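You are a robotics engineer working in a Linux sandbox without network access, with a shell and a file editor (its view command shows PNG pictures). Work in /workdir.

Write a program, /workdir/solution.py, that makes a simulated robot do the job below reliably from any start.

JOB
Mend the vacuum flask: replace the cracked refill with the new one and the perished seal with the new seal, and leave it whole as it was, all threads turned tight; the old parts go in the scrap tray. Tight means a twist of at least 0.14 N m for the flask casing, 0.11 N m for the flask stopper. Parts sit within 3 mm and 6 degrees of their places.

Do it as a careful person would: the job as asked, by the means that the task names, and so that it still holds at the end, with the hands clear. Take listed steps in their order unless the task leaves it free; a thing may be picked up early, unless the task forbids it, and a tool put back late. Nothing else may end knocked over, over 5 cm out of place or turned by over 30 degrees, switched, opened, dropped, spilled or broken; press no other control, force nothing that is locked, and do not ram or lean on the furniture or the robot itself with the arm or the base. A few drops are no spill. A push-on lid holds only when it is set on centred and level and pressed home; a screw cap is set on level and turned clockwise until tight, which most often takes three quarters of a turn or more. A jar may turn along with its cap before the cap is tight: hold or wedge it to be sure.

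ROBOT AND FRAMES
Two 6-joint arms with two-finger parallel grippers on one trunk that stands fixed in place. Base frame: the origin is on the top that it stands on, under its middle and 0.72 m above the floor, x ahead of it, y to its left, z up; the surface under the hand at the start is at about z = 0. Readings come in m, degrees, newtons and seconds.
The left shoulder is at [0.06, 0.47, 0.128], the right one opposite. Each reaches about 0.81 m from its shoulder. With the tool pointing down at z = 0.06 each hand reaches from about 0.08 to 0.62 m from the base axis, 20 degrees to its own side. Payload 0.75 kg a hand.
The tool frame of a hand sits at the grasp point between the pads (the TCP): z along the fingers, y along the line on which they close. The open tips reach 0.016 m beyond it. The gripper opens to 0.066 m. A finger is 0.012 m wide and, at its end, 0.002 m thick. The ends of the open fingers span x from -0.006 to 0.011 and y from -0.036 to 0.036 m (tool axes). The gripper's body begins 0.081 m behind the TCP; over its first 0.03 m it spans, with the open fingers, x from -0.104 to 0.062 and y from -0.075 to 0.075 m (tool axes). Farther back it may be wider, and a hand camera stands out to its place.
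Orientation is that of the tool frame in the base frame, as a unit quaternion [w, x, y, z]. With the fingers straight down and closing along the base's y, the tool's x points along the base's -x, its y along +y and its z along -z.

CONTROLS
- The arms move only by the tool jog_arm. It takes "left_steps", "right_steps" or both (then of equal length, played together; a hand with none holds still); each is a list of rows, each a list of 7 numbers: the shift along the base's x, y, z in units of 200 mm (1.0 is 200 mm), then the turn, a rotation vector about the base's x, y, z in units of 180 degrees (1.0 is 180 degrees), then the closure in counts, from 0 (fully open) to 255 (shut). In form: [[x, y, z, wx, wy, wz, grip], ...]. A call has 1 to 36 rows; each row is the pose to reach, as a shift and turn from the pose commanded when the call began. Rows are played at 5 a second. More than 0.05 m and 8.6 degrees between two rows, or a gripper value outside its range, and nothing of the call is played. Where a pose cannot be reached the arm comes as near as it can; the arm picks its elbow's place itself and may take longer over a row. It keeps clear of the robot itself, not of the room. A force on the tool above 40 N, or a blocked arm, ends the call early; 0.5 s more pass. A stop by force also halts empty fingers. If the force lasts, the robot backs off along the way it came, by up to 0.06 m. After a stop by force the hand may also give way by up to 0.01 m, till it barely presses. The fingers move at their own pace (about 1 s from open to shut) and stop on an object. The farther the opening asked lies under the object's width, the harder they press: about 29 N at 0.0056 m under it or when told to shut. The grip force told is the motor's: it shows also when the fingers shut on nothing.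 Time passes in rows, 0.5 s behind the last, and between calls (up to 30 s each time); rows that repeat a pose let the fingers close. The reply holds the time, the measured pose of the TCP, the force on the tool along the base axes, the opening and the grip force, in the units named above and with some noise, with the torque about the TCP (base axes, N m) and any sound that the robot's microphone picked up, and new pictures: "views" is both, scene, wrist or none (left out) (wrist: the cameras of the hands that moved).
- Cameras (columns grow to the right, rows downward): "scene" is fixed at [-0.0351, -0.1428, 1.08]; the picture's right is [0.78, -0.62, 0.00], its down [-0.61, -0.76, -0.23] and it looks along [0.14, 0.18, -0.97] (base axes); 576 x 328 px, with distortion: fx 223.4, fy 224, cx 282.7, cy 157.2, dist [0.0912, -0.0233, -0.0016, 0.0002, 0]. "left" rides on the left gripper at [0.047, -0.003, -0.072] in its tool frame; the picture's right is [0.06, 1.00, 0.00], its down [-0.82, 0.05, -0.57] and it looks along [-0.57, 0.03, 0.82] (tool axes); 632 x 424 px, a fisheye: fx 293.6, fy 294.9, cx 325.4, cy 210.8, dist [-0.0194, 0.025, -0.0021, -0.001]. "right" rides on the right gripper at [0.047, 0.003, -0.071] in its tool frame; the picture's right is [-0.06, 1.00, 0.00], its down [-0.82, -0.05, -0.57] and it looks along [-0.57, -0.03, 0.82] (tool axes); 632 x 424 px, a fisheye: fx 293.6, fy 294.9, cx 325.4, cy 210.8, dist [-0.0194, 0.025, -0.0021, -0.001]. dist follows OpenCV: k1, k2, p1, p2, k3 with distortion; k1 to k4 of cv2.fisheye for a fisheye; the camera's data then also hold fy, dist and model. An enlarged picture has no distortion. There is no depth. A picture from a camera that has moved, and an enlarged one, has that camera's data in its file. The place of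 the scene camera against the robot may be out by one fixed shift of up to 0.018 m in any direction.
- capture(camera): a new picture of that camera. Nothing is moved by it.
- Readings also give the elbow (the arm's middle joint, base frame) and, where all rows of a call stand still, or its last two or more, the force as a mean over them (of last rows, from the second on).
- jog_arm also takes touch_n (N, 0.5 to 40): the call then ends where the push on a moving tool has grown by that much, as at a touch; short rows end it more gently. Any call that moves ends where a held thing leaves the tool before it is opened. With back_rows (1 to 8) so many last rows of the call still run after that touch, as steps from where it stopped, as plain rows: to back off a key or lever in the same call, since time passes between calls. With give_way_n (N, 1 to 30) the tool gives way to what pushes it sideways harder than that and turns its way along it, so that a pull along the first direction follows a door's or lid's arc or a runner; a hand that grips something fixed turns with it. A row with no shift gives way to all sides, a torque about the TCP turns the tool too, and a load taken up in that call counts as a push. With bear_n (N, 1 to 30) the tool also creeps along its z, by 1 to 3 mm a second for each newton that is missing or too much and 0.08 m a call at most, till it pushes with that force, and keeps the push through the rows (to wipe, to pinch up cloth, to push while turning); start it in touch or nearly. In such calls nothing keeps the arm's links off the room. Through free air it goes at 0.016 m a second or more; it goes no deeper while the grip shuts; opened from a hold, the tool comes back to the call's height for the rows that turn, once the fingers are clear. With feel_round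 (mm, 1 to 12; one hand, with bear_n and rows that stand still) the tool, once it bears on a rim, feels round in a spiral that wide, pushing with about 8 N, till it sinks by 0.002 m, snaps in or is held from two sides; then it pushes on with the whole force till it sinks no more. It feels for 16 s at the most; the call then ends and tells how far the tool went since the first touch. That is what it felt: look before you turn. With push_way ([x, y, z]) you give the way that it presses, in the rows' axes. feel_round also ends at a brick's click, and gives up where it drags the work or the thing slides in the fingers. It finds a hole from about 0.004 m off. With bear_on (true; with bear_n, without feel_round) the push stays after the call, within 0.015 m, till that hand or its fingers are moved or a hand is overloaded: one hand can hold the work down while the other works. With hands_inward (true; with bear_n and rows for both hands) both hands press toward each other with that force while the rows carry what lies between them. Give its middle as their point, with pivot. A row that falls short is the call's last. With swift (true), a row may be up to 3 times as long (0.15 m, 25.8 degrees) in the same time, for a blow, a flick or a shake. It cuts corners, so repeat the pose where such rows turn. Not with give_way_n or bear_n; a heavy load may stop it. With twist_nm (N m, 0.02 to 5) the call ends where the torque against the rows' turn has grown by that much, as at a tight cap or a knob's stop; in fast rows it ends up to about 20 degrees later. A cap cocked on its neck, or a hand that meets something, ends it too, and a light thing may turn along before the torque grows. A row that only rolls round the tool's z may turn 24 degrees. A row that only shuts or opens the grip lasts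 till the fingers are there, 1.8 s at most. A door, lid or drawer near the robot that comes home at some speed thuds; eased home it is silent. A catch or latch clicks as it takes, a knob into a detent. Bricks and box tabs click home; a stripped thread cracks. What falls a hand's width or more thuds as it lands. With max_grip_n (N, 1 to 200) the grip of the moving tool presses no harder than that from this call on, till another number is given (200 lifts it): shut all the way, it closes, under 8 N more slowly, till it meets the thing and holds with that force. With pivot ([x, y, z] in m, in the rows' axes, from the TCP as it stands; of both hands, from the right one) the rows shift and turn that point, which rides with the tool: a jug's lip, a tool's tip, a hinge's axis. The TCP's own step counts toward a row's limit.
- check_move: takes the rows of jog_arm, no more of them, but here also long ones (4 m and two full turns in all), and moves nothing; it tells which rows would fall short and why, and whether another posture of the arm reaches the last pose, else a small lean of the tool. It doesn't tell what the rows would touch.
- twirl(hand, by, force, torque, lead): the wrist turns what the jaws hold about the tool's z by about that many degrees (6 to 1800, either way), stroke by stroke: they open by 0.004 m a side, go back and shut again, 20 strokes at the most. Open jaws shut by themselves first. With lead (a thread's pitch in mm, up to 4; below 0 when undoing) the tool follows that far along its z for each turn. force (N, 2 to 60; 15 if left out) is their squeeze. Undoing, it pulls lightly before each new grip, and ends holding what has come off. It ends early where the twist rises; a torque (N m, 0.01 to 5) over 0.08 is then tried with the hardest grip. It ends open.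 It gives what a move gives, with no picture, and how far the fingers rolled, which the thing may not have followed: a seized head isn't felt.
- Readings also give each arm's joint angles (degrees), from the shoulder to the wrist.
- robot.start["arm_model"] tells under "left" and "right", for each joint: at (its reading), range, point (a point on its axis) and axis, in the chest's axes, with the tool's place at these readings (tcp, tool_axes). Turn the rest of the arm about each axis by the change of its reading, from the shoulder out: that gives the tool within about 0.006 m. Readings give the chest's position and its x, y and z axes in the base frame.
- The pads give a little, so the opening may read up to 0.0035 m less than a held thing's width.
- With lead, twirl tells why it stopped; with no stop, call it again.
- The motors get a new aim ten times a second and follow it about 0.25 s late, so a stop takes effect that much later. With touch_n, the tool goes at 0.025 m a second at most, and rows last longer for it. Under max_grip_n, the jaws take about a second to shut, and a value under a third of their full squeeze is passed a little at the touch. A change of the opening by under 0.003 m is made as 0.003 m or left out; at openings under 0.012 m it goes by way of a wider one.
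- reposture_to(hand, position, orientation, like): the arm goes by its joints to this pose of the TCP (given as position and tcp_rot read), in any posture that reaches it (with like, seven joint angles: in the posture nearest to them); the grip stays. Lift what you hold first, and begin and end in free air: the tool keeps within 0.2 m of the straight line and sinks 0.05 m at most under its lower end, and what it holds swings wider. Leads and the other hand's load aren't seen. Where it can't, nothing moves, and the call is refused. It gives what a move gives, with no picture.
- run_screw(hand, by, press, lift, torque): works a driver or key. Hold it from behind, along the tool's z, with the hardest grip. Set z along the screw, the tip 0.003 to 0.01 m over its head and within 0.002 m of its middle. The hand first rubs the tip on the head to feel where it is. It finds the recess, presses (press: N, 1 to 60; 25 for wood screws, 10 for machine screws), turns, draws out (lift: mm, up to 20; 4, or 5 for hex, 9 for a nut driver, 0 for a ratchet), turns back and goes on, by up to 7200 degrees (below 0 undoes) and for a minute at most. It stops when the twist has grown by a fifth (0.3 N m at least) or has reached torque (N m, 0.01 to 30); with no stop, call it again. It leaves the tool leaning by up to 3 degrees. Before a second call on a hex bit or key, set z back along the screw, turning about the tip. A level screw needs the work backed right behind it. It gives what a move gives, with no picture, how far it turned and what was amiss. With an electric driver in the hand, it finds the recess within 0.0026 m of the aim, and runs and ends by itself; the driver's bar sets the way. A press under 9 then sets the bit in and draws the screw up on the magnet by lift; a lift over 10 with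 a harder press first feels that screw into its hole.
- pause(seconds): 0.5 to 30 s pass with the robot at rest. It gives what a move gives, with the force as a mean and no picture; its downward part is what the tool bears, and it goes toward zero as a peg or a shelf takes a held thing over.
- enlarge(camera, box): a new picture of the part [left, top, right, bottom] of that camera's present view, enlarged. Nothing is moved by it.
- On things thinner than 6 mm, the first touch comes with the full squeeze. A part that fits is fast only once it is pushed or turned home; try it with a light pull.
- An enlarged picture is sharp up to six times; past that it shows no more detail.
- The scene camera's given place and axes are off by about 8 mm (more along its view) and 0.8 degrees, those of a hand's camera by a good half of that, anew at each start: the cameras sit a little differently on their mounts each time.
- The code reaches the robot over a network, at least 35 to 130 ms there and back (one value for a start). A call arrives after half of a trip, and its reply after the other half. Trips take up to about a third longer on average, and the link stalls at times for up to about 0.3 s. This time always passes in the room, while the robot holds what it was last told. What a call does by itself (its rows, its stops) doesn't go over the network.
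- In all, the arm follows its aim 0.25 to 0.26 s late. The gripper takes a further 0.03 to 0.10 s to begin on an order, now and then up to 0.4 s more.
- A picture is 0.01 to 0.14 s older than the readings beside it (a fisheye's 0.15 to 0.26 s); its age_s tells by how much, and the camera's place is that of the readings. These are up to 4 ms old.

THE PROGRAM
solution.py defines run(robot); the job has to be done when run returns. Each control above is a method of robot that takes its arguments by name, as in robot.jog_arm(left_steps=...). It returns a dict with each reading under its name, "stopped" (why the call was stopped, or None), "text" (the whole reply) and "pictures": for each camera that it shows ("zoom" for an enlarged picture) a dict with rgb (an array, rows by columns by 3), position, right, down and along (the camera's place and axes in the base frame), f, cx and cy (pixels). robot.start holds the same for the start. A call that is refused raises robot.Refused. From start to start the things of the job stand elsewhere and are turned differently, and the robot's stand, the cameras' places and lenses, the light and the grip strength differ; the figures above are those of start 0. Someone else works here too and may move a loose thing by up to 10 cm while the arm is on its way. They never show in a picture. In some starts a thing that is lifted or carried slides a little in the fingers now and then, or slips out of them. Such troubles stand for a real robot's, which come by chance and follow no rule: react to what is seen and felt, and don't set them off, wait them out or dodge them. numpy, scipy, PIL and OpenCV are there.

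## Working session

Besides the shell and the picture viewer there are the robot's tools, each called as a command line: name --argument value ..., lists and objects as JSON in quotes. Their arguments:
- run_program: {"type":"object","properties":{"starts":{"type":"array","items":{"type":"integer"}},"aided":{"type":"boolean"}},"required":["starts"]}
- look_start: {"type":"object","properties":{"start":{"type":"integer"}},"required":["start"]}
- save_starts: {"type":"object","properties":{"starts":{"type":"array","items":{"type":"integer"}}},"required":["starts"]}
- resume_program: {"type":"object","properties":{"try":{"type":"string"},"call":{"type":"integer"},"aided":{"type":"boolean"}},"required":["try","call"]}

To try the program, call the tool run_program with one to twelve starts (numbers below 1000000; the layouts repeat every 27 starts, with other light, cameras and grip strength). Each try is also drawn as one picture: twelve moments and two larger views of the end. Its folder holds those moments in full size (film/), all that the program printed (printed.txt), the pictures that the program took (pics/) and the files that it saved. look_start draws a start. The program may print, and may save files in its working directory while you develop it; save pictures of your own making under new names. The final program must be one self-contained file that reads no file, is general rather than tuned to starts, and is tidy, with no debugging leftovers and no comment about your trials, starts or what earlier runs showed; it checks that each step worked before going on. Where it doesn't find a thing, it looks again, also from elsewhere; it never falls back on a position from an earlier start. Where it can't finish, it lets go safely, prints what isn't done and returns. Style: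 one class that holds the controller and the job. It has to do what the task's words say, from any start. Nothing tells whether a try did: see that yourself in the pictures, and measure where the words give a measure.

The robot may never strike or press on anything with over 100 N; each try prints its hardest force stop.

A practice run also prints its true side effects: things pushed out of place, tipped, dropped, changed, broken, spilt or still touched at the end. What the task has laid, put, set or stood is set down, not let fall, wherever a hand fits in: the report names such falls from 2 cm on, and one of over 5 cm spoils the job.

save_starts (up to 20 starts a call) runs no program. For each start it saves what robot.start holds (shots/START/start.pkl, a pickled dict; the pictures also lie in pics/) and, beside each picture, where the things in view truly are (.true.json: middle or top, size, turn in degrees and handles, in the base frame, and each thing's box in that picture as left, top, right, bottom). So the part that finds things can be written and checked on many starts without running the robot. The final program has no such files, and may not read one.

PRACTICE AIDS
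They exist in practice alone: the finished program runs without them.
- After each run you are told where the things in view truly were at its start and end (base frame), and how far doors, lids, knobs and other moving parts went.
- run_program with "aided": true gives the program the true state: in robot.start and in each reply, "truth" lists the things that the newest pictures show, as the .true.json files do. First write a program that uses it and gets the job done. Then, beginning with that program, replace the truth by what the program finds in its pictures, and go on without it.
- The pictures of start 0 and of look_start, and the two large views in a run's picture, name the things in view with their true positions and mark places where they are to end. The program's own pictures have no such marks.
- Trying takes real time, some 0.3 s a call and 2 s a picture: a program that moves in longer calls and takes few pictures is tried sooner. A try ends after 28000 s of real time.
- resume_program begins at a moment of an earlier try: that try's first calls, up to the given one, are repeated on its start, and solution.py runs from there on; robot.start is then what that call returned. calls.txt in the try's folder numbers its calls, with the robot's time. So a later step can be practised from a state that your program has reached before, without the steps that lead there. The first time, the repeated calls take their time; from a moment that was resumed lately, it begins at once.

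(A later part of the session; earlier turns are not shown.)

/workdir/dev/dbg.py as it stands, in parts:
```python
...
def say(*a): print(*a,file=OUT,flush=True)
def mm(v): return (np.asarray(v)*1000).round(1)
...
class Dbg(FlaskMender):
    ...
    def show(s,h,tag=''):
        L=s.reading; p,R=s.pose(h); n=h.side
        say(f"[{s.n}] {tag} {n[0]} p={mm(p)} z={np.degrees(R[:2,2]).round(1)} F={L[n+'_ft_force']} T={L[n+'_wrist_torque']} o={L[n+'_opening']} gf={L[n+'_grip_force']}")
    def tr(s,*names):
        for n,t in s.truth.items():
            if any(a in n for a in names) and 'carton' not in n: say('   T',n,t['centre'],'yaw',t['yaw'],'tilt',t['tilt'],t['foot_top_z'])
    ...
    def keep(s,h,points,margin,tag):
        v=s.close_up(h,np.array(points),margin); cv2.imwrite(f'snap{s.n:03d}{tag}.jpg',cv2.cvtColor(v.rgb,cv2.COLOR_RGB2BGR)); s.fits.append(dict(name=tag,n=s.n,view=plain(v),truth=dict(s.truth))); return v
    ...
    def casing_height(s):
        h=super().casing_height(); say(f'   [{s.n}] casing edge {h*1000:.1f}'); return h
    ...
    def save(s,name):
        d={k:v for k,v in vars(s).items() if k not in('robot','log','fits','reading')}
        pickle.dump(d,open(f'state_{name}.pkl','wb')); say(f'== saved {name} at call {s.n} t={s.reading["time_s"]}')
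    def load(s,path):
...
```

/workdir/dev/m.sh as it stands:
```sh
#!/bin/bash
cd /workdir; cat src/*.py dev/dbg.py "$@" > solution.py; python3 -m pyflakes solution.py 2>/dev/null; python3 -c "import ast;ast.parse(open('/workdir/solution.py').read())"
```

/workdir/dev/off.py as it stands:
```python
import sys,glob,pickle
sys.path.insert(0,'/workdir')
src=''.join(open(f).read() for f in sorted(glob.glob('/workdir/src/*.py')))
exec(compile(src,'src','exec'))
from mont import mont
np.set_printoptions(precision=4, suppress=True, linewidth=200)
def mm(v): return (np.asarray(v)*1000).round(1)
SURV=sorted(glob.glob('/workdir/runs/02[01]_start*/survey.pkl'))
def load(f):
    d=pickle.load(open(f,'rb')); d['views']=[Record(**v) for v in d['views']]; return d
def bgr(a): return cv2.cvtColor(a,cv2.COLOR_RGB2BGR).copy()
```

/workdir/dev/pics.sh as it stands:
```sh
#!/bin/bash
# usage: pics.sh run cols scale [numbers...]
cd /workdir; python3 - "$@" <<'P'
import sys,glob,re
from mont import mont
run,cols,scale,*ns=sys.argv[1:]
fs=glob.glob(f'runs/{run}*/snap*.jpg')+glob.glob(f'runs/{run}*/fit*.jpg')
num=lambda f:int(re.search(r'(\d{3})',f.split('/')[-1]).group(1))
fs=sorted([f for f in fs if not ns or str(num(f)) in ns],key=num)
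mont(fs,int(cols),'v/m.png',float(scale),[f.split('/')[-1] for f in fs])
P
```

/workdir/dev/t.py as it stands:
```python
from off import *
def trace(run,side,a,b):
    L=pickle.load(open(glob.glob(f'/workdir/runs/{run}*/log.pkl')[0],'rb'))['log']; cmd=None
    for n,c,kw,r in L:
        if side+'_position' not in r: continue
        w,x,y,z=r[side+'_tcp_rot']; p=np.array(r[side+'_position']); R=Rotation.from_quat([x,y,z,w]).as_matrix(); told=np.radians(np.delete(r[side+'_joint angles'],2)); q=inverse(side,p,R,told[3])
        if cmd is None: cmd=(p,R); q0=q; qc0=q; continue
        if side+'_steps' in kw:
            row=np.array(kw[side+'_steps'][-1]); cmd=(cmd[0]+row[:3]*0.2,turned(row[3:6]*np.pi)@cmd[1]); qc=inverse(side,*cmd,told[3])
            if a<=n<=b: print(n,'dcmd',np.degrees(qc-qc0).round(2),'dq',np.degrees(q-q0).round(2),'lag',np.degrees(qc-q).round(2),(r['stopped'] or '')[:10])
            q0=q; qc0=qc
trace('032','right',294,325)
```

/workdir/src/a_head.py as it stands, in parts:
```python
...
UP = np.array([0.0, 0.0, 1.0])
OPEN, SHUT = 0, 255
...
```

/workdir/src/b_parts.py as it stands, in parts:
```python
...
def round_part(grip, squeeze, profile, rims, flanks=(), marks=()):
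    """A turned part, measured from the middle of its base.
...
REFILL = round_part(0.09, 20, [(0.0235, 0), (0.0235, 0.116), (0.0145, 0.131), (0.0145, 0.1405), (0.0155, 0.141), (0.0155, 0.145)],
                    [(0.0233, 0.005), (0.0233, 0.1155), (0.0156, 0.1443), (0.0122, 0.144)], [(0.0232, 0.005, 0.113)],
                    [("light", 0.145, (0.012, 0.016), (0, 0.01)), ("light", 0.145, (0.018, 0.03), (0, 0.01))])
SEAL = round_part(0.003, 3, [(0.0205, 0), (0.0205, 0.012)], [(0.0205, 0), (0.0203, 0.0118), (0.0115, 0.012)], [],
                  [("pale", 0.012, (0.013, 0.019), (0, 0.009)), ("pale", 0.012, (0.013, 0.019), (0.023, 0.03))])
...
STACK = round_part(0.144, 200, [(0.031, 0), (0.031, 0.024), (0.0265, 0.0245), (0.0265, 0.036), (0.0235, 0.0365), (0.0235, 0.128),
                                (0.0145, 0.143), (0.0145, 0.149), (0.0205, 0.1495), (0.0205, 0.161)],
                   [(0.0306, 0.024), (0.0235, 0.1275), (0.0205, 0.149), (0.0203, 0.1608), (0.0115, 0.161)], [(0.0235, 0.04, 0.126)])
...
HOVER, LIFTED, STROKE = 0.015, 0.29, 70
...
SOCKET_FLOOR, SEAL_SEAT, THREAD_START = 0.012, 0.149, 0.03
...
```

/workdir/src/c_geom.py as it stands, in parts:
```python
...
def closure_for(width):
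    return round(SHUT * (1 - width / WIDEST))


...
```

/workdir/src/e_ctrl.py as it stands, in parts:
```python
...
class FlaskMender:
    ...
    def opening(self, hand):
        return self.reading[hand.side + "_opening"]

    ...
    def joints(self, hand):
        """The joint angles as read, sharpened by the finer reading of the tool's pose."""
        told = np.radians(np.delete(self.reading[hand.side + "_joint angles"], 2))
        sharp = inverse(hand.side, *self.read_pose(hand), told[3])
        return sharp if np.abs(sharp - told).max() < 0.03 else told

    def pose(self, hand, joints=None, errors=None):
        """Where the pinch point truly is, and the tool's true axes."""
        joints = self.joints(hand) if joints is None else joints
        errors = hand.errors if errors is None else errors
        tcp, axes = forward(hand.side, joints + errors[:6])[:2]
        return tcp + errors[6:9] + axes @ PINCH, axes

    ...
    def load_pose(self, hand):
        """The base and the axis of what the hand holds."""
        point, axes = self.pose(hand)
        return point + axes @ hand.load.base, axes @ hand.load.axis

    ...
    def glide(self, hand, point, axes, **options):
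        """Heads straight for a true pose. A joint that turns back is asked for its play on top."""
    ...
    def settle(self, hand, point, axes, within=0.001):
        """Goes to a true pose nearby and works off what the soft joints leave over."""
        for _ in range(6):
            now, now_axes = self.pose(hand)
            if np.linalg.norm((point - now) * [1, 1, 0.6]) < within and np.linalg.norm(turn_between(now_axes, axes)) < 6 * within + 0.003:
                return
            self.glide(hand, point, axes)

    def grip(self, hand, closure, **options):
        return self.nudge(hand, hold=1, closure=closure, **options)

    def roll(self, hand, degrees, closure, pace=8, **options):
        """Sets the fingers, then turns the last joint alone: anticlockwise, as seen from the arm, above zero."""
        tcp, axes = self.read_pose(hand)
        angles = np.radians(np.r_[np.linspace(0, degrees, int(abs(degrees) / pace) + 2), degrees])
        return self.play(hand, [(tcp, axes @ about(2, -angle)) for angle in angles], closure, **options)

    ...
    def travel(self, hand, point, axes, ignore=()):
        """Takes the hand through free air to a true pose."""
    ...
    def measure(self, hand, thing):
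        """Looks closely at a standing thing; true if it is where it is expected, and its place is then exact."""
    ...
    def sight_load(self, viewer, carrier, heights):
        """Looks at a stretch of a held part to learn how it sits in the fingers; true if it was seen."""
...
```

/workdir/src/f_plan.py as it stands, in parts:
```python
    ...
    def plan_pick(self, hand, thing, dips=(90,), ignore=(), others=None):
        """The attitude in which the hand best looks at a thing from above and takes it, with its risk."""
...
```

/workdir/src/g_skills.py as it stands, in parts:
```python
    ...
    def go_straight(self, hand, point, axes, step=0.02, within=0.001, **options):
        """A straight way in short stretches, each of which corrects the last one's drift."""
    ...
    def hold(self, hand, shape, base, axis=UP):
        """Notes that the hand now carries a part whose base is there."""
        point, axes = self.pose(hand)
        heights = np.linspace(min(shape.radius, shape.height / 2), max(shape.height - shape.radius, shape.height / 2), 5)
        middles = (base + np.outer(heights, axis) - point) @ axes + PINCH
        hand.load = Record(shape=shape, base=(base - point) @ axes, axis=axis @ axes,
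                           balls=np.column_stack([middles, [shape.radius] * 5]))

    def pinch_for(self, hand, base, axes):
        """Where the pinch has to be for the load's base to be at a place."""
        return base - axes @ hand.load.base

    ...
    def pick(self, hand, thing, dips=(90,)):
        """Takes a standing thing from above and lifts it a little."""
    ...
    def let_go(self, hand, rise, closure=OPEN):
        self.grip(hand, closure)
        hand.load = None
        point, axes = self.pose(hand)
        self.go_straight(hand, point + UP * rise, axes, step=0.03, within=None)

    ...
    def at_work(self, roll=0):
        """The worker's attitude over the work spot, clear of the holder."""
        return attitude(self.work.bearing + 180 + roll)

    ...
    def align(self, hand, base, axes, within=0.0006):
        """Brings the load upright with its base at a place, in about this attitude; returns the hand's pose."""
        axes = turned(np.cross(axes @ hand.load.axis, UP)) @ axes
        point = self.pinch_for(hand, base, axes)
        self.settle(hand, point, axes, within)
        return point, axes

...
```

View /workdir/v/m.png

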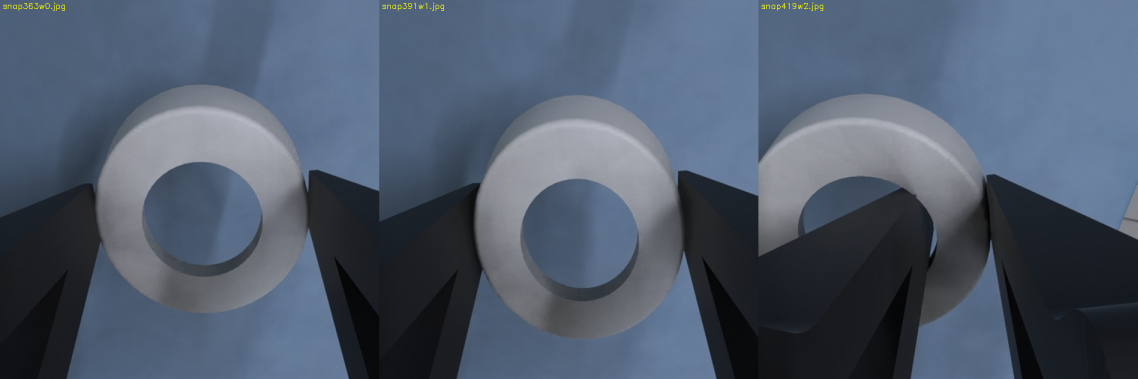

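```bash
cd /workdir && cat > dev/x6.py <<'P'
NECK = round_part(0.09, 20, [(r, z + 0.012) for r, z in REFILL.profile], [(r, z + 0.012) for r, z in REFILL.rims[1:]], [(0.0232, 0.04, 0.125)])
def main(s):
    s.load('/workdir/runs/034_start27/state_inserted.pkl'); s.stack.shape=NECK
    W,H=s.worker,s.holder
    plan=s.plan_pick(W,s.seal); a=plan.axes
    def st(tag):
        t=s.truth['new seal']; say(f"[{s.n}] {tag} tip {mm(s.pose(W)[0])} o {s.opening(W)} g {s.reading['right_grip_force']} F {s.reading['right_ft_force']} seal {t['centre']} tilt {t['tilt']} {t['foot_top_z']} refill {s.truth['new refill']['centre']}")
    at=lambda: s.seal.place+a[:,1]*0.0155
    s.travel(W,at()+UP*0.04,a); s.measure(W,s.seal); s.settle(W,at()+UP*0.025,a); s.measure(W,s.seal)
    s.grip(W,closure_for(0.022)); s.settle(W,at()+UP*0.016,a); s.go_straight(W,at()+UP*0.007,a); st('down')
    s.grip(W,SHUT,max_grip_n=15); s.hold(W,SEAL,s.seal.place); s.seal.standing=False; st('shut')
    s.go_straight(W,s.pose(W)[0]+UP*0.03,a,within=0.003); st('up'); s.sight_load(W,W,[0,0.012])
    s.travel(W,s.pinch_for(W,s.stack.place+UP*0.18,s.at_work()),s.at_work())
    p,a=s.align(W,s.stack.place+UP*0.163,s.at_work()); s.save('x')
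    s.keep(W,s.stack.place+np.outer([0.13,0.177],UP),0.03,'Wseal'); st('over'); say(mm(s.load_pose(W)[0]-s.stack.place))
    for z in (0.16,0.157,0.154,0.151,0.149):
        s.glide(W,s.pinch_for(W,s.stack.place+UP*z,a),a); st(z)
    s.keep(W,s.stack.place+np.outer([0.13,0.177],UP),0.03,'Wseal')
    s.grip(W,closure_for(0.022),max_grip_n=200); W.load=None; st('open'); s.go_straight(W,s.pose(W)[0]+UP*0.02,a,within=None); st('up'); s.save('y')
    a=s.at_work(); s.grip(W,closure_for(0.029)); s.settle(W,s.stack.place+UP*0.175,a); s.keep(W,s.stack.place+np.outer([0.13,0.177],UP),0.03,'Wseal')
    for z in (0.17,0.166,0.163,0.16,0.157,0.157,0.157,0.157,0.157):
        s.glide(W,s.stack.place+UP*z,a); st(z)
    s.keep(W,s.stack.place+np.outer([0.13,0.177],UP),0.03,'Wseal')
    s.go_straight(W,s.stack.place+UP*0.18,a,within=None); s.keep(W,s.stack.place+np.outer([0.13,0.177],UP),0.03,'Wseal'); st('end'); s.save('z')
P
dev/m.sh dev/x6.py; sed -i 's/dent = self.pose(carrier).*/dent = np.zeros(3)/' src/e_ctrl.py; dev/m.sh dev/x6.py
```

```text
(no output)
```

resume_program --try "034_start27" --call 346 --aided true

```text
start 27: the program ran to its end; ended at 530 s after 51 calls; force stops 0; side effects: vac foot is still touched; vac seal is still touched; picture: runs/036_start27/film.png
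truly, at the start (base frame, m): flask foot middle [0.109, -0.063, 0.018], turned -128.0 degrees; new refill middle [0.13, -0.18, 0.073], turned 154.0 degrees; new seal middle [-0.007, -0.247, 0.006], turned 104.0 degrees; flask casing middle [0.109, -0.063, 0.103], turned -128.0 degrees; flask cup middle [0.109, -0.063, 0.179], turned -128.0 degrees; scrap tray top [0.128, 0.215, 0.004], turned -118.0 degrees; leaflet middle [0.479, 0.143, 0.133], turned -79.0 degrees; scrap tray middle [0.128, 0.215, 0.015], turned -118.0 degrees; mug middle [0.55, -0.37, 0.048], turned 110.0 degrees
truly, at the end (base frame, m): flask foot middle [0.234, -0.114, 0.018], turned -147.0 degrees; new refill middle [0.233, -0.114, 0.085], turned -176.0 degrees; new seal middle [0.233, -0.115, 0.155], turned 106.0 degrees; flask casing middle [0.271, -0.217, 0.079], turned -143.0 degrees; flask cup middle [0.271, -0.217, 0.155], turned -143.0 degrees; cracked refill middle [0.147, 0.232, 0.028], turned 62.0 degrees; perished seal middle [0.16, 0.034, 0.006], turned -174.0 degrees; scrap tray top [0.132, 0.213, 0.004], turned -118.0 degrees; scrap tray middle [0.132, 0.213, 0.015], turned -118.0 degrees; leaflet middle [0.479, 0.143, 0.133], turned -79.0 degrees; mug middle [0.55, -0.37, 0.048], turned 110.0 degrees
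```

```bash
cd /workdir && cat runs/036_start27/out.txt; dev/pics.sh 036 3 0.55 $(ls runs/036_start27/{snap,fit36}* | sed 's/.*[a-z]\([0-9]\{3\}\).*/\1/')
```

```text
   [349] fit r new seal 0.83 off [-0.8  0.3 -0.1] tilt [-0.1 -0.7]
   [353] fit r new seal 0.82 off [ 0.1  0.6 -0.3] tilt [-0.1  1. ]
[360] down tip [ -19.6 -249.1    7.7] o 0.0207 g 0.0 F [0.2, 0.0, -2.6] seal [-0.007, -0.247, 0.006] tilt 0 [0.0, 0.012] refill [0.234, -0.113, 0.085]
[361] shut tip [ -20.7 -247.     8.6] o 0.0093 g 16.6 F [-1.1, 3.5, 0.2] seal [-0.007, -0.246, 0.006] tilt 0 [0.0, 0.012] refill [0.234, -0.113, 0.085]
[363] up tip [ -21.1 -246.4   37.9] o 0.0093 g 15.6 F [0.6, 0.3, -3.2] seal [-0.007, -0.246, 0.036] tilt 1 [0.029, 0.042] refill [0.234, -0.113, 0.085]
   [365] load r sees r 0.83 base [  -5.9 -243.5   30.1] off [-0.4  1.5  0.4] tilt [-0.2 -0.4] was [-0.1  1.1]
== saved x at call 367 t=506.0
[369] over tip [ 220.6 -113.1  170.8] o 0.0091 g 15.8 F [0.9, 0.8, 1.6] seal [0.234, -0.113, 0.169] tilt 1 [0.162, 0.175] refill [0.234, -0.113, 0.085]
[  0.5  -0.3 162.6]
[370] 0.16 tip [ 220.4 -113.2  169. ] o 0.0091 g 15.9 F [0.8, 1.0, 1.5] seal [0.234, -0.113, 0.167] tilt 1 [0.16, 0.173] refill [0.234, -0.113, 0.085]
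[371] 0.157 tip [ 219.7 -112.5  164.2] o 0.0091 g 15.9 F [-0.5, -0.6, 1.2] seal [0.233, -0.113, 0.162] tilt 2 [0.155, 0.169] refill [0.234, -0.113, 0.085]
[372] 0.154 tip [ 221.4 -111.6  162.3] o 0.0093 g 16.4 F [2.1, 3.6, 6.0] seal [0.235, -0.112, 0.16] tilt 2 [0.154, 0.167] refill [0.234, -0.113, 0.085]
[373] 0.151 tip [ 220.4 -112.9  161.3] o 0.0093 g 16.0 F [1.9, 4.3, 7.5] seal [0.234, -0.113, 0.159] tilt 1 [0.153, 0.166] refill [0.234, -0.113, 0.085]
[374] 0.149 tip [ 220.3 -113.   160.8] o 0.0093 g 16.3 F [0.8, 0.8, 8.3] seal [0.234, -0.113, 0.159] tilt 1 [0.152, 0.165] refill [0.234, -0.113, 0.085]
[377] open tip [ 218.1 -113.1  156.2] o 0.0222 g 0.1 F [-0.9, 0.1, 2.4] seal [0.232, -0.114, 0.158] tilt 4 [0.15, 0.165] refill [0.233, -0.114, 0.085]
[378] up tip [ 218.8 -114.9  169.9] o 0.0222 g 0.0 F [-0.4, -0.7, -2.6] seal [0.234, -0.114, 0.158] tilt 3 [0.15, 0.165] refill [0.234, -0.114, 0.085]
== saved y at call 378 t=514.9
[384] 0.17 tip [ 235.9 -108.7  171.7] o 0.0293 g 0.0 F [0.7, 1.4, 2.8] seal [0.234, -0.114, 0.158] tilt 3 [0.15, 0.165] refill [0.234, -0.114, 0.085]
[385] 0.166 tip [ 235.5 -109.9  164.8] o 0.0293 g 0.0 F [0.8, 1.6, 1.8] seal [0.234, -0.114, 0.158] tilt 3 [0.15, 0.165] refill [0.234, -0.114, 0.085]
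[386] 0.163 tip [ 235.7 -110.   163.4] o 0.0293 g 0.2 F [-0.5, -1.2, 2.3] seal [0.233, -0.114, 0.157] tilt 1 [0.151, 0.164] refill [0.234, -0.114, 0.085]
[387] 0.16 tip [ 235.8 -109.5  162.8] o 0.0293 g 0.2 F [-0.2, 0.9, 7.5] seal [0.234, -0.113, 0.157] tilt 0 [0.151, 0.163] refill [0.234, -0.113, 0.085]
[388] 0.157 tip [ 236.  -108.7  161.5] o 0.0296 g 1.2 F [-0.6, 0.8, 15.4] seal [0.234, -0.113, 0.155] tilt 0 [0.149, 0.161] refill [0.234, -0.113, 0.085]
[389] 0.157 tip [ 235.8 -109.4  161.1] o 0.0296 g 0.5 F [0.4, -0.8, 19.9] seal [0.234, -0.113, 0.155] tilt 0 [0.149, 0.161] refill [0.234, -0.113, 0.085]
[390] 0.157 tip [ 235.4 -109.8  161. ] o 0.0291 g 0.0 F [-2.7, -2.5, 18.5] seal [0.233, -0.113, 0.155] tilt 0 [0.149, 0.161] refill [0.233, -0.113, 0.085]
[391] 0.157 tip [ 235.6 -109.6  161. ] o 0.0293 g 0.0 F [-2.0, -5.1, 23.4] seal [0.234, -0.113, 0.155] tilt 0 [0.149, 0.161] refill [0.234, -0.113, 0.085]
[392] 0.157 tip [ 235.4 -109.5  160.9] o 0.0293 g 0.1 F [-2.3, -5.0, 28.9] seal [0.233, -0.113, 0.155] tilt 0 [0.149, 0.161] refill [0.233, -0.113, 0.085]
[397] end tip [ 234.5 -111.8  162.1] o 0.0295 g 0.7 F [-0.6, -2.3, 3.2] seal [0.233, -0.115, 0.155] tilt 1 [0.149, 0.162] refill [0.233, -0.114, 0.085]
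== saved z at call 397 t=529.5
```

View /workdir/v/m.png

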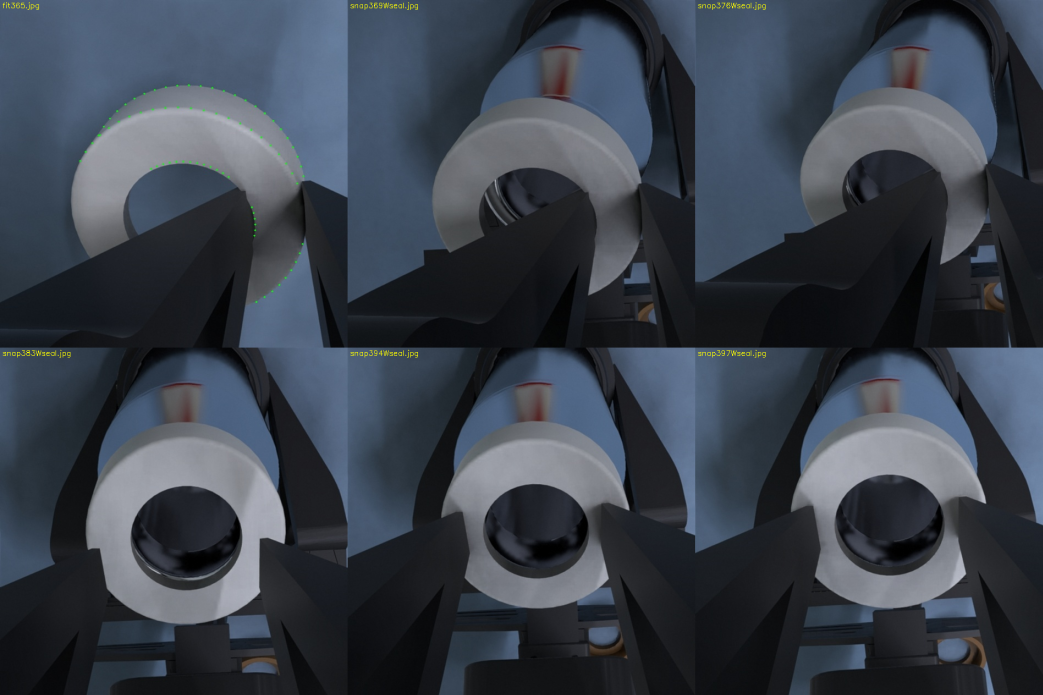

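```bash
cd /workdir && cat > dev/x6.py <<'P'
def main(s):
    s.load('/workdir/runs/027_start27/state_reach_old_seal.pkl')
    W,H=s.worker,s.holder; a=s.at_work()
    def st(tag):
        t=s.truth['perished seal']; say(f"[{s.n}] {tag} tip {mm(s.pose(W)[0])} o {s.opening(W)} g {s.reading['right_grip_force']} F {s.reading['right_ft_force']} H {mm(s.pose(H)[0])} seal {t['centre']} tilt {t['tilt']} {t['foot_top_z']} refill {s.truth['cracked refill']['centre']}")
    at=lambda: s.stack.place+a[:,1]*0.0155
    s.go_straight(W,s.stack.place+UP*0.176,a); s.settle(W,at()+UP*0.176,a); s.measure(W,s.stack)
    s.grip(W,closure_for(0.022)); s.settle(W,at()+UP*0.166,a); s.go_straight(W,at()+UP*0.156,a,step=0.005); st('down'); s.save('x')
    s.grip(W,SHUT,max_grip_n=200); st('shut'); s.hold(W,SEAL,s.stack.place+UP*SEAL_SEAT)
    p,ph=s.pose(W)[0],s.pose(H)
    for k in range(8):
        s.glide(H,ph[0]-0.002*UP,ph[1]); s.glide(W,p+UP*0.005,a); st(k)
        if s.pose(W)[0][2]-s.pose(H)[0][2]>p[2]-ph[0][2]+0.0065: break
    s.settle(H,*ph,0.002); s.go_straight(W,p+UP*0.025,a); st('up'); s.sight_load(W,W,[0,0.012])
P
dev/m.sh dev/x6.py
```

```text
(no output)
```

resume_program --try "027_start27" --call 191 --aided true

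```text
start 27: the program ran to its end; ended at 324 s after 41 calls; force stops 0; side effects: vac refill old is still touched; vac seal old is still touched; picture: runs/037_start27/film.png
truly, at the start (base frame, m): flask foot middle [0.109, -0.063, 0.018], turned -128.0 degrees; new refill middle [0.13, -0.18, 0.073], turned 154.0 degrees; new seal middle [-0.007, -0.247, 0.006], turned 104.0 degrees; flask casing middle [0.109, -0.063, 0.103], turned -128.0 degrees; flask cup middle [0.109, -0.063, 0.179], turned -128.0 degrees; scrap tray top [0.128, 0.215, 0.004], turned -118.0 degrees; leaflet middle [0.479, 0.143, 0.133], turned -79.0 degrees; scrap tray middle [0.128, 0.215, 0.015], turned -118.0 degrees; mug middle [0.55, -0.37, 0.048], turned 110.0 degrees
truly, at the end (base frame, m): flask foot middle [0.235, -0.113, 0.018], turned -148.0 degrees; new refill middle [0.13, -0.18, 0.073], turned 154.0 degrees; new seal middle [-0.007, -0.247, 0.006], turned 104.0 degrees; flask casing middle [0.271, -0.217, 0.079], turned -143.0 degrees; flask cup middle [0.271, -0.217, 0.155], turned -143.0 degrees; cracked refill middle [0.235, -0.114, 0.085], turned -151.0 degrees; perished seal middle [0.235, -0.114, 0.181], turned -152.0 degrees; scrap tray top [0.128, 0.215, 0.004], turned -118.0 degrees; leaflet middle [0.479, 0.143, 0.133], turned -79.0 degrees; scrap tray middle [0.128, 0.215, 0.015], turned -118.0 degrees; mug middle [0.55, -0.37, 0.048], turned 110.0 degrees
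```

```bash
cd /workdir && cat runs/037_start27/out.txt; cd dev; sed -i "s/^trace.*/trace(sys.argv[1],sys.argv[2],int(sys.argv[3]),int(sys.argv[4]))/" t.py; cp t.py jt.py; python3 jt.py 034 right 314 333
```

```text
   [199] fit r old refill 0.87 off [-0.   0.4 -0.1] tilt [-0.1 -0.1]
[211] down tip [ 222.4 -113.7  154.9] o 0.0217 g 0.1 F [0.3, 0.3, -0.7] H [ 237.8 -113.4   79.3] seal [0.236, -0.113, 0.155] tilt 0 [0.149, 0.161] refill [0.236, -0.113, 0.085]
== saved x at call 211 t=306.8
[212] shut tip [ 221.7 -113.9  155.2] o 0.0093 g 33.5 F [-0.3, 0.8, 0.1] H [ 237.  -113.7   79.2] seal [0.234, -0.114, 0.155] tilt 1 [0.149, 0.162] refill [0.235, -0.113, 0.085]
[214] 0 tip [ 219.2 -115.1  156.9] o 0.0093 g 33.3 F [-2.3, -2.4, -6.4] H [ 234.6 -114.7   80.8] seal [0.232, -0.115, 0.157] tilt 1 [0.151, 0.163] refill [0.233, -0.114, 0.086]
[216] 1 tip [ 222.  -114.8  157.3] o 0.0093 g 32.8 F [-0.8, -1.6, -6.2] H [ 237.3 -114.    81. ] seal [0.235, -0.115, 0.158] tilt 1 [0.151, 0.164] refill [0.235, -0.114, 0.087]
[218] 2 tip [ 223.4 -113.4  159.8] o 0.0093 g 33.7 F [-0.8, -3.5, -5.4] H [ 238.5 -113.2   79.2] seal [0.236, -0.114, 0.16] tilt 1 [0.153, 0.166] refill [0.237, -0.113, 0.085]
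[220] 3 tip [ 223.3 -113.2  160.3] o 0.0093 g 33.2 F [3.6, 5.3, -0.4] H [ 238.5 -113.6   79. ] seal [0.236, -0.113, 0.161] tilt 1 [0.154, 0.167] refill [0.237, -0.113, 0.085]
[222] 4 tip [ 223.1 -113.4  160.3] o 0.0093 g 33.0 F [3.7, 5.0, -0.1] H [ 238.4 -114.4   78.7] seal [0.236, -0.113, 0.161] tilt 1 [0.154, 0.167] refill [0.237, -0.114, 0.085]
[224] 5 tip [ 221.6 -113.9  160.5] o 0.0093 g 32.8 F [3.9, 7.2, -0.4] H [ 237.3 -114.6   78.9] seal [0.235, -0.114, 0.161] tilt 1 [0.154, 0.167] refill [0.236, -0.114, 0.085]
[226] 6 tip [ 220.6 -113.9  160.5] o 0.0093 g 33.4 F [0.5, 2.0, -4.5] H [ 236.4 -114.5   78.9] seal [0.234, -0.114, 0.161] tilt 1 [0.154, 0.167] refill [0.235, -0.114, 0.085]
[228] 7 tip [ 221.2 -114.2  160.6] o 0.0093 g 32.8 F [1.7, 4.3, -2.9] H [ 236.5 -114.4   78.6] seal [0.234, -0.114, 0.161] tilt 1 [0.154, 0.167] refill [0.235, -0.114, 0.085]
[230] up tip [ 222.  -113.9  180.5] o 0.0093 g 33.1 F [0.0, -0.3, -2.5] H [ 236.7 -114.3   78.6] seal [0.235, -0.114, 0.181] tilt 1 [0.174, 0.187] refill [0.235, -0.114, 0.085]
   [232] load r sees r 0.79 base [ 236.8 -110.   175.1] off [-0.5 -0.7  0.3] tilt [-0.7  0.2] was [-0.4  0.1]
314 dcmd [-0.16 -0.4  -0.41 -0.07 -0.11  0.21] dq [-0.13 -0.05  0.03 -0.03 -0.09  0.12] lag [-0.03 -0.35 -0.44 -0.05 -0.02  0.09] 
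315 dcmd [ 0.06 -0.14 -0.18 -0.03  0.02 -0.  ] dq [-0.11  0.02 -0.42  0.15  0.02 -0.13] lag [ 0.14 -0.52 -0.2  -0.22 -0.02  0.22] 
316 dcmd [ 0.4  -0.18  0.81 -0.27  0.01  0.13] dq [ 0.16 -0.03  0.13 -0.34 -0.04  0.39] lag [ 0.38 -0.66  0.48 -0.15  0.03 -0.05] 
319 dcmd [ 0.32  0.02  0.42 -0.08 -0.41  0.29] dq [ 0.35 -0.01  0.22  0.   -0.21  0.17] lag [ 0.36 -0.63  0.68 -0.24 -0.17  0.07] 
320 dcmd [-0.04 -0.01  0.27 -0.08 -0.12 -0.08] dq [ 0.05 -0.02  0.41 -0.08 -0.26  0.05] lag [ 0.27 -0.62  0.55 -0.23 -0.03 -0.06] 
321 dcmd [-0.15  0.01 -0.6   0.    0.52 -0.2 ] dq [-0.01  0.01 -0.01  0.03  0.11 -0.01] lag [ 0.13 -0.61 -0.05 -0.26  0.38 -0.25] 
322 dcmd [-0.1   0.01 -0.13 -0.02  0.03 -0.1 ] dq [-0.08 -0.03  0.04  0.02  0.1  -0.09] lag [ 0.11 -0.58 -0.22 -0.31  0.3  -0.26] 
323 dcmd [ 0.02  0.05 -0.17 -0.05 -0.17 -0.  ] dq [-0.02 -0.   -0.37 -0.03  0.27 -0.32] lag [ 0.15 -0.53 -0.02 -0.32 -0.13  0.06] 
324 dcmd [ 0.06  0.04  0.77 -0.02 -0.57  0.63] dq [ 0.03  0.    0.21 -0.07 -0.55  0.19] lag [ 0.19 -0.49  0.54 -0.27 -0.16  0.5 ] 
325 dcmd [ 0.01  0.29  0.27  0.11 -0.15  0.14] dq [-0.05 -0.05  0.53  0.03 -0.37  0.24] lag [ 0.25 -0.15  0.29 -0.19  0.06  0.4 ] 
326 dcmd [ 0.1   0.26  0.01  0.03 -0.15 -0.25] dq [ 0.02 -0.01  0.05 -0.03 -0.15  0.02] lag [ 0.34  0.12  0.25 -0.14  0.06  0.13] 
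327 dcmd [ 0.05  0.4   0.38  0.07 -0.54 -0.17] dq [-0.02  0.07  0.29  0.07 -0.6  -0.06] lag [ 0.41  0.46  0.34 -0.13  0.12  0.03] 
328 dcmd [ 0.07  0.49  0.48 -0.02 -0.48 -0.06] dq [ 0.07  0.46  0.34 -0.12 -0.3  -0.09] lag [ 0.4   0.49  0.48 -0.03 -0.06  0.05] 
329 dcmd [-0.    0.35  0.89  0.19 -1.25  0.05] dq [-0.06  0.3   0.92  0.07 -0.99 -0.13] lag [ 0.47  0.54  0.46  0.09 -0.32  0.22] 
330 dcmd [ 0.06  0.37  0.72  0.04 -1.33  0.42] dq [-0.01  0.42  0.87  0.11 -1.44  0.38] lag [ 0.54  0.49  0.3   0.01 -0.21  0.26] 
331 dcmd [ 0.08  0.23  0.46 -0.22 -0.78 -0.49] dq [ 0.11  0.37  0.25 -0.22 -0.58  0.15] lag [ 0.51  0.35  0.5   0.02 -0.41 -0.38] 
332 dcmd [-0.05  0.04  0.56  0.32 -0.74 -0.35] dq [-0.05 -0.01  0.44  0.09 -0.55 -0.58] lag [ 0.5   0.4   0.62  0.24 -0.6  -0.15] 
333 dcmd [ 0.02  0.13  0.23  0.05 -0.37  0.53] dq [-0.08 -0.15  0.23  0.18 -0.36 -0.06] lag [ 0.6   0.67  0.61  0.11 -0.61  0.44] 
```

```bash
cd /workdir && sed -i 's/JOINT_PLAY = .*/JOINT_PLAY = np.radians([0.14, 0.38, 0.27, 0.16, 0.16, 0.12])/' src/a_head.py && cat > dev/x6.py <<'P'
def main(s):
    s.load('/workdir/runs/036_start27/state_z.pkl'); s.stack.shape=STACK
    W,H=s.worker,s.holder; a=s.at_work()
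    s.go_straight(W,s.stack.place+UP*0.19,a,within=0.003); s.grip(W,OPEN); s.measure(W,s.stack)
    s.pick(W,s.casing)
    foot=lambda: s.load_pose(H)[0]
    def rel(tag):
        t=s.truth['flask casing']; say(f'[{s.n}]',tag,'base',mm(s.load_pose(W)[0]-foot()),np.degrees(s.load_pose(W)[1][:2]).round(1),s.reading['right_ft_force'],s.reading['right_wrist_torque'][2],'T',t['centre'],t['yaw'],t['tilt'],t['foot_top_z'][0],s.truth['flask foot']['centre'][:2],s.truth['flask foot']['yaw'])
    a=s.at_work(STROKE/2)
    s.travel(W,s.pinch_for(W,s.stack.place+UP*0.18,a),a); p,a=s.align(W,s.stack.place+UP*0.172,a,0.001); rel('top'); s.stack.standing=False
    s.go_straight(W,s.pinch_for(W,s.stack.place+UP*0.05,a),a); rel('low')
    s.sight_load(H,W,[0,0.04]); rel('seen'); p,a=s.align(W,foot()+UP*0.044,a,0.001); s.sight_load(H,W,[0,0.04]); rel('seen'); p,a=s.align(W,foot()+UP*0.042,a,0.001); s.save('x')
    for z in (0.039,0.036,0.033,0.030,0.028):
        s.glide(W,s.pinch_for(W,foot()+UP*z,a),a); rel(z)
    s.casing_height(); s.save('y')
    for k in range(14):
        r=s.roll(W,-STROKE,SHUT,pace=5,twist_nm=0.12); rel(k); 
        if k%3==0 or r['stopped']: s.casing_height()
        if r['stopped']: break
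        s.roll(W,STROKE,OPEN)
    s.save('z')
P
dev/m.sh dev/x6.py
```

```text
(no output)
```

resume_program --try "036_start27" --call 397 --aided true

```text
start 27: the program ran to its end; ended at 666 s after 76 calls; force stops 0; side effects: vac foot is still touched; vac casing is still touched; vac cup is still touched; picture: runs/038_start27/film.png
truly, at the start (base frame, m): flask foot middle [0.109, -0.063, 0.018], turned -128.0 degrees; new refill middle [0.13, -0.18, 0.073], turned 154.0 degrees; new seal middle [-0.007, -0.247, 0.006], turned 104.0 degrees; flask casing middle [0.109, -0.063, 0.103], turned -128.0 degrees; flask cup middle [0.109, -0.063, 0.179], turned -128.0 degrees; scrap tray top [0.128, 0.215, 0.004], turned -118.0 degrees; leaflet middle [0.479, 0.143, 0.133], turned -79.0 degrees; scrap tray middle [0.128, 0.215, 0.015], turned -118.0 degrees; mug middle [0.55, -0.37, 0.048], turned 110.0 degrees
truly, at the end (base frame, m): flask foot middle [0.23, -0.115, 0.019], turned -147.0 degrees; new refill middle [0.23, -0.113, 0.085], turned -177.0 degrees; new seal middle [0.23, -0.112, 0.156], turned 105.0 degrees; flask casing middle [0.23, -0.113, 0.104], turned -54.0 degrees; flask cup middle [0.23, -0.112, 0.18], turned -54.0 degrees; cracked refill middle [0.147, 0.232, 0.028], turned 62.0 degrees; perished seal middle [0.16, 0.034, 0.006], turned -174.0 degrees; scrap tray top [0.132, 0.213, 0.004], turned -118.0 degrees; scrap tray middle [0.132, 0.213, 0.015], turned -118.0 degrees; leaflet middle [0.479, 0.143, 0.133], turned -79.0 degrees; mug middle [0.55, -0.37, 0.048], turned 110.0 degrees
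```

```bash
cd /workdir && cat runs/038_start27/out.txt; dev/pics.sh 038 3 0.55
```

```text
   [402] fit r old refill 0.82 off [-0.6 -0.4 -0.2] tilt [ 0.1 -0.5]
   [405] fit r casing 0.93 off [ 7.  -1.1  0.5] tilt [-0.   0.1]
   [409] fit r casing 0.89 off [-0.  -0.6 -0. ] tilt [0.1 0. ]
[415] grip r p=[ 271.6 -212.5  110.4] z=[-0.3  0.1] F=[-0.4, -0.9, 5.4] T=[-0.26, 0.13, 0.0] o=0.06 gf=32.8
[421] top base [ -1.4  -1.8 172.8] [0.1 0.1] [-0.4, 0.2, -4.1] -0.03 T [0.234, -0.115, 0.252] -73.0 0 0.173 [0.233, -0.114] -147.0
[429] low base [-1.5 -1.7 49.8] [ 0.2 -0. ] [0.3, 1.2, 1.0] 0.0 T [0.233, -0.114, 0.129] -73.0 0 0.05 [0.233, -0.114] -147.0
   [431] load l sees r 1.00 base [ 235.4 -110.6   49.5] off [ 1.8 -0.4  0.1] tilt [ 0.  -0.1] was [ 0.2 -0. ]
[431] seen base [ 0.2 -2.2 49.7] [ 0.  -0.1] [0.2, -0.1, 1.3] 0.0 T [0.233, -0.114, 0.129] -73.0 0 0.05 [0.233, -0.114] -147.0
   [434] load l sees r 0.98 base [ 235.8 -108.1   44. ] off [-0.2  0.4 -0.1] tilt [ 0.  -0.1] was [-0.1 -0. ]
[434] seen base [ 0.6  0.3 44.1] [ 0.  -0.1] [0.4, 0.7, 0.9] 0.03 T [0.234, -0.112, 0.123] -73.0 0 0.044 [0.233, -0.114] -147.0
== saved x at call 435 t=572.9
[436] 0.039 base [-0.2 -0.6 37. ] [0.1 0.1] [1.3, 1.8, 0.5] 0.01 T [0.233, -0.113, 0.116] -73.0 0 0.037 [0.233, -0.114] -147.0
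[437] 0.036 base [-0.  -0.1 36.5] [0.1 0. ] [1.1, 1.6, 1.6] 0.03 T [0.233, -0.112, 0.116] -73.0 0 0.037 [0.233, -0.114] -147.0
[438] 0.033 base [ 0.  -0.8 33.5] [0.1 0. ] [0.9, 1.9, 1.2] -0.01 T [0.233, -0.113, 0.113] -73.0 0 0.034 [0.233, -0.114] -147.0
[439] 0.03 base [-0.1 -0.6 29.9] [0.1 0.1] [0.7, -1.4, 9.0] -0.03 T [0.234, -0.113, 0.109] -73.0 1 0.03 [0.234, -0.114] -147.0
[440] 0.028 base [-0.3 -0.3 29.9] [ 0.1 -0.1] [0.3, -2.9, 13.5] -0.06 T [0.234, -0.113, 0.109] -73.0 0 0.03 [0.234, -0.114] -147.0
   [442] casing edge 29.4
== saved y at call 442 t=577.9
[443] 0 base [ 1.1 -2.9 29.6] [-0.8  0.5] [-0.7, -2.8, 4.4] 0.03 T [0.233, -0.113, 0.109] -142.0 0 0.029 [0.233, -0.114] -147.0
   [445] casing edge 28.8
[447] 1 base [ 0.9 -3.7 24.7] [-0.6  1.8] [-0.9, -1.5, 0.3] 0.03 T [0.229, -0.115, 0.108] 149.0 1 0.029 [0.23, -0.115] -148.0
[449] 2 base [-1.3 -6.5 24.5] [-0.5  2.6] [-1.1, -3.9, -1.0] 0.02 T [0.23, -0.114, 0.108] 80.0 1 0.028 [0.231, -0.115] -148.0
[451] 3 base [-2.5 -7.8 24.1] [-0.   3.1] [-1.4, -2.6, 0.5] 0.02 T [0.229, -0.114, 0.107] 11.0 1 0.027 [0.231, -0.115] -148.0
   [453] casing edge 27.0
[455] 4 base [ -3.9 -10.5  23.7] [0.4 4.1] [-1.2, -2.4, 0.3] 0.02 T [0.229, -0.114, 0.107] -58.0 1 0.027 [0.231, -0.115] -148.0
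[457] 5 base [ -6.  -10.8  24.6] [1.4 4.6] [-2.3, -2.0, -0.5] 0.0 T [0.229, -0.114, 0.106] -127.0 2 0.026 [0.231, -0.115] -148.0
[459] 6 base [ -6.5 -12.4  24.4] [1.7 5.1] [-1.3, -3.5, 0.8] 0.03 T [0.229, -0.114, 0.106] 164.0 1 0.026 [0.231, -0.115] -148.0
   [461] casing edge 25.4
[463] 7 base [ -7.8 -13.4  24.4] [2.4 5.7] [-2.1, -3.2, -0.5] 0.04 T [0.229, -0.114, 0.105] 94.0 1 0.025 [0.231, -0.115] -148.0
[465] 8 base [ -8.3 -14.4  24.8] [3.  6.1] [-1.0, -2.7, -0.7] 0.06 T [0.229, -0.114, 0.104] 24.0 1 0.025 [0.231, -0.115] -148.0
[467] 9 base [ -8.2 -15.7  24.7] [3.2 6.8] [-1.9, -4.5, -0.5] 0.05 T [0.229, -0.114, 0.104] -48.0 1 0.024 [0.231, -0.115] -148.0
   [469] casing edge 23.6
   !! [471] jog_arm ['stopped in row 3 (right hand): the torque grew by the amount asked; the commanded pose is now the measured one']
[471] 10 base [ -8.  -12.5  24.6] [4.3 6.3] [0.3, 0.3, 1.4] -0.11 T [0.23, -0.113, 0.104] -54.0 1 0.024 [0.23, -0.115] -148.0
   [473] casing edge 23.5
== saved z at call 473 t=666.1
```

View /workdir/v/m.png

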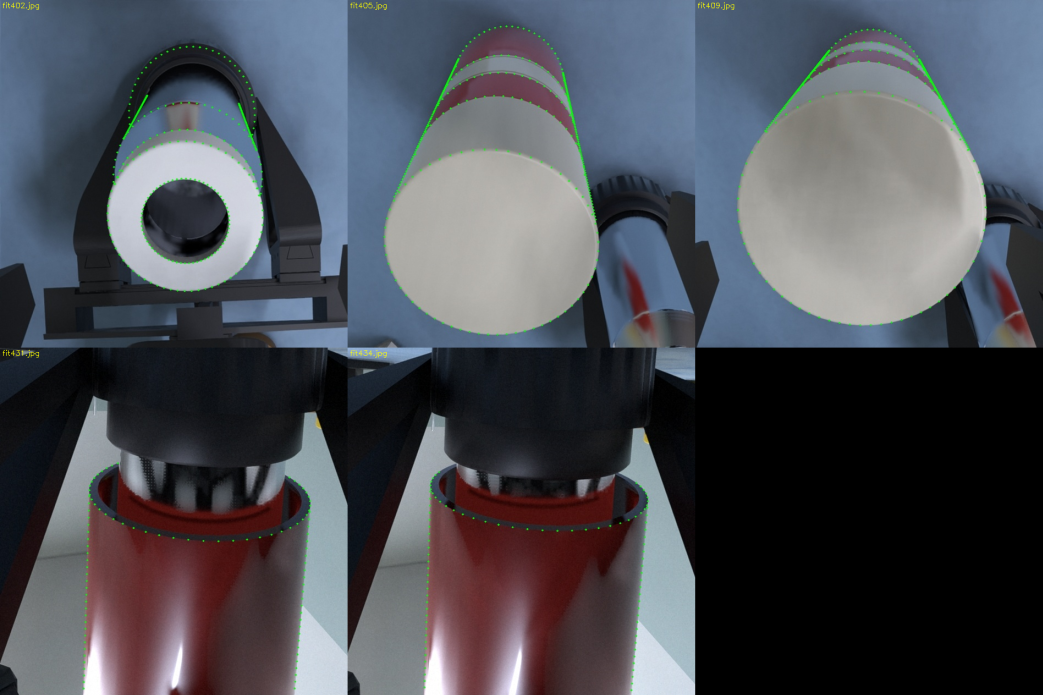

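```bash
cd /workdir && cat > dev/x6.py <<'P'
def main(s):
    s.load('/workdir/runs/038_start27/state_z.pkl')
    W,H=s.worker,s.holder; W.load=None
    def rel(tag):
        t=s.truth['flask casing']; say(f'[{s.n}]',tag,'q6',np.degrees(s.joints(W)[5]).round(1),'Tz',s.reading['right_wrist_torque'][2],'H',s.reading['left_wrist_torque'][2],'T',t['yaw'],t['tilt'],t['foot_top_z'][0],s.truth['flask foot']['yaw'])
    a=s.at_work(STROKE/2); s.grip(W,OPEN); s.settle(W,s.load_pose(H)[0]+UP*0.133,a); rel('open'); s.grip(W,SHUT); rel('shut')
    for k in range(22):
        r=s.roll(W,-2 if k<10 else -4,SHUT); rel(k)
        if 'heard' in r['text']: break
    s.casing_height()
P
dev/m.sh dev/x6.py
```

```text
(no output)
```

resume_program --try "038_start27" --call 473 --aided true

```text
start 27: the program ran to its end; ended at 698 s after 28 calls; force stops 0; side effects: vac foot is still touched; vac casing is still touched; vac cup is still touched; picture: runs/039_start27/film.png
truly, at the start (base frame, m): flask foot middle [0.109, -0.063, 0.018], turned -128.0 degrees; new refill middle [0.13, -0.18, 0.073], turned 154.0 degrees; new seal middle [-0.007, -0.247, 0.006], turned 104.0 degrees; flask casing middle [0.109, -0.063, 0.103], turned -128.0 degrees; flask cup middle [0.109, -0.063, 0.179], turned -128.0 degrees; scrap tray top [0.128, 0.215, 0.004], turned -118.0 degrees; leaflet middle [0.479, 0.143, 0.133], turned -79.0 degrees; scrap tray middle [0.128, 0.215, 0.015], turned -118.0 degrees; mug middle [0.55, -0.37, 0.048], turned 110.0 degrees
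truly, at the end (base frame, m): flask foot middle [0.238, -0.111, 0.019], turned -154.0 degrees; new refill middle [0.237, -0.108, 0.086], turned 177.0 degrees; new seal middle [0.236, -0.105, 0.156], turned 99.0 degrees; flask casing middle [0.237, -0.107, 0.104], turned -80.0 degrees; flask cup middle [0.236, -0.104, 0.18], turned -80.0 degrees; cracked refill middle [0.147, 0.232, 0.028], turned 62.0 degrees; perished seal middle [0.16, 0.034, 0.006], turned -174.0 degrees; scrap tray top [0.132, 0.213, 0.004], turned -118.0 degrees; scrap tray middle [0.132, 0.213, 0.015], turned -118.0 degrees; leaflet middle [0.479, 0.143, 0.133], turned -79.0 degrees; mug middle [0.55, -0.37, 0.048], turned 110.0 degrees
```

```bash
cd /workdir && cat runs/039_start27/out.txt; cat runs/039_start27/printed.txt | tail -5
```

```text
[476] open q6 -73.1 Tz -0.01 H -0.03 T -54.0 1 0.024 -148.0
[477] shut q6 -72.8 Tz -0.02 H 0.02 T -54.0 1 0.024 -148.0
[478] 0 q6 -72.3 Tz 0.1 H -0.1 T -54.0 1 0.024 -148.0
[479] 1 q6 -70.2 Tz 0.15 H -0.14 T -56.0 1 0.024 -148.0
[480] 2 q6 -68.2 Tz 0.17 H -0.2 T -58.0 1 0.024 -148.0
[481] 3 q6 -66.4 Tz 0.19 H -0.16 T -60.0 1 0.024 -148.0
[482] 4 q6 -64.2 Tz 0.2 H -0.21 T -62.0 1 0.024 -148.0
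[483] 5 q6 -62.5 Tz 0.2 H -0.23 T -64.0 1 0.024 -148.0
[484] 6 q6 -60.7 Tz 0.24 H -0.24 T -65.0 1 0.024 -148.0
[485] 7 q6 -58.9 Tz 0.25 H -0.21 T -67.0 1 0.024 -148.0
[486] 8 q6 -56.6 Tz 0.26 H -0.26 T -70.0 1 0.024 -148.0
[487] 9 q6 -54.6 Tz 0.3 H -0.24 T -71.0 1 0.024 -148.0
[488] 10 q6 -51.0 Tz 0.36 H -0.34 T -74.0 1 0.024 -148.0
[489] 11 q6 -48.5 Tz 0.61 H -0.51 T -75.0 2 0.024 -148.0
[490] 12 q6 -46.4 Tz 0.86 H -0.78 T -75.0 2 0.024 -148.0
[491] 13 q6 -42.3 Tz 0.92 H -0.81 T -77.0 2 0.024 -151.0
[492] 14 q6 -38.4 Tz 0.97 H -0.85 T -81.0 2 0.024 -154.0
[493] 15 q6 -35.1 Tz 1.04 H -0.92 T -82.0 2 0.024 -155.0
[494] 16 q6 -30.6 Tz 0.91 H -0.88 T -82.0 3 0.023 -155.0
[495] 17 q6 -24.1 Tz 0.54 H -0.53 T -81.0 2 0.024 -155.0
[496] 18 q6 -21.3 Tz 0.82 H -0.76 T -81.0 2 0.024 -154.0
[497] 19 q6 -16.6 Tz 0.77 H -0.71 T -81.0 2 0.024 -154.0
[498] 20 q6 -11.1 Tz 0.57 H -0.53 T -80.0 3 0.024 -154.0
[499] 21 q6 -8.6 Tz 0.75 H -0.74 T -80.0 3 0.024 -154.0
   [501] casing edge 23.1
```

```bash
cd /workdir && cat > dev/x6.py <<'P'
def main(s):
    s.load('/workdir/runs/038_start27/state_z.pkl')
    W,H=s.worker,s.holder; W.load=None
    a=s.at_work(); foot=lambda: s.load_pose(H)[0]
    s.grip(W,OPEN); s.settle(W,foot()+UP*0.135,a); s.go_straight(W,foot()+UP*0.18,a); s.grip(W,SHUT); s.show(W,'cup')
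    p=s.pose(W)[0]
    for k in range(6):
        s.glide(W,p+UP*0.005*(k+1),a); s.show(W); s.tr('cup')
        if s.truth['flask cup']['centre'][2]>0.188: break
    s.go_straight(W,p+UP*0.06,a); spot=np.array([0.271,-0.217,0]); s.travel(W,spot+UP*0.24,a); s.go_straight(W,spot+UP*0.024,a,step=0.04); s.let_go(W,0.2)
    s.travel(W,foot()+UP*0.22,a); s.keep(W,foot()+np.outer([0.15,0.2],UP),0.035,'stopper'); s.tr('flask'); say(s.truth.get('flask stopper')); s.save('x')
P
dev/m.sh dev/x6.py
```

```text
(no output)
```

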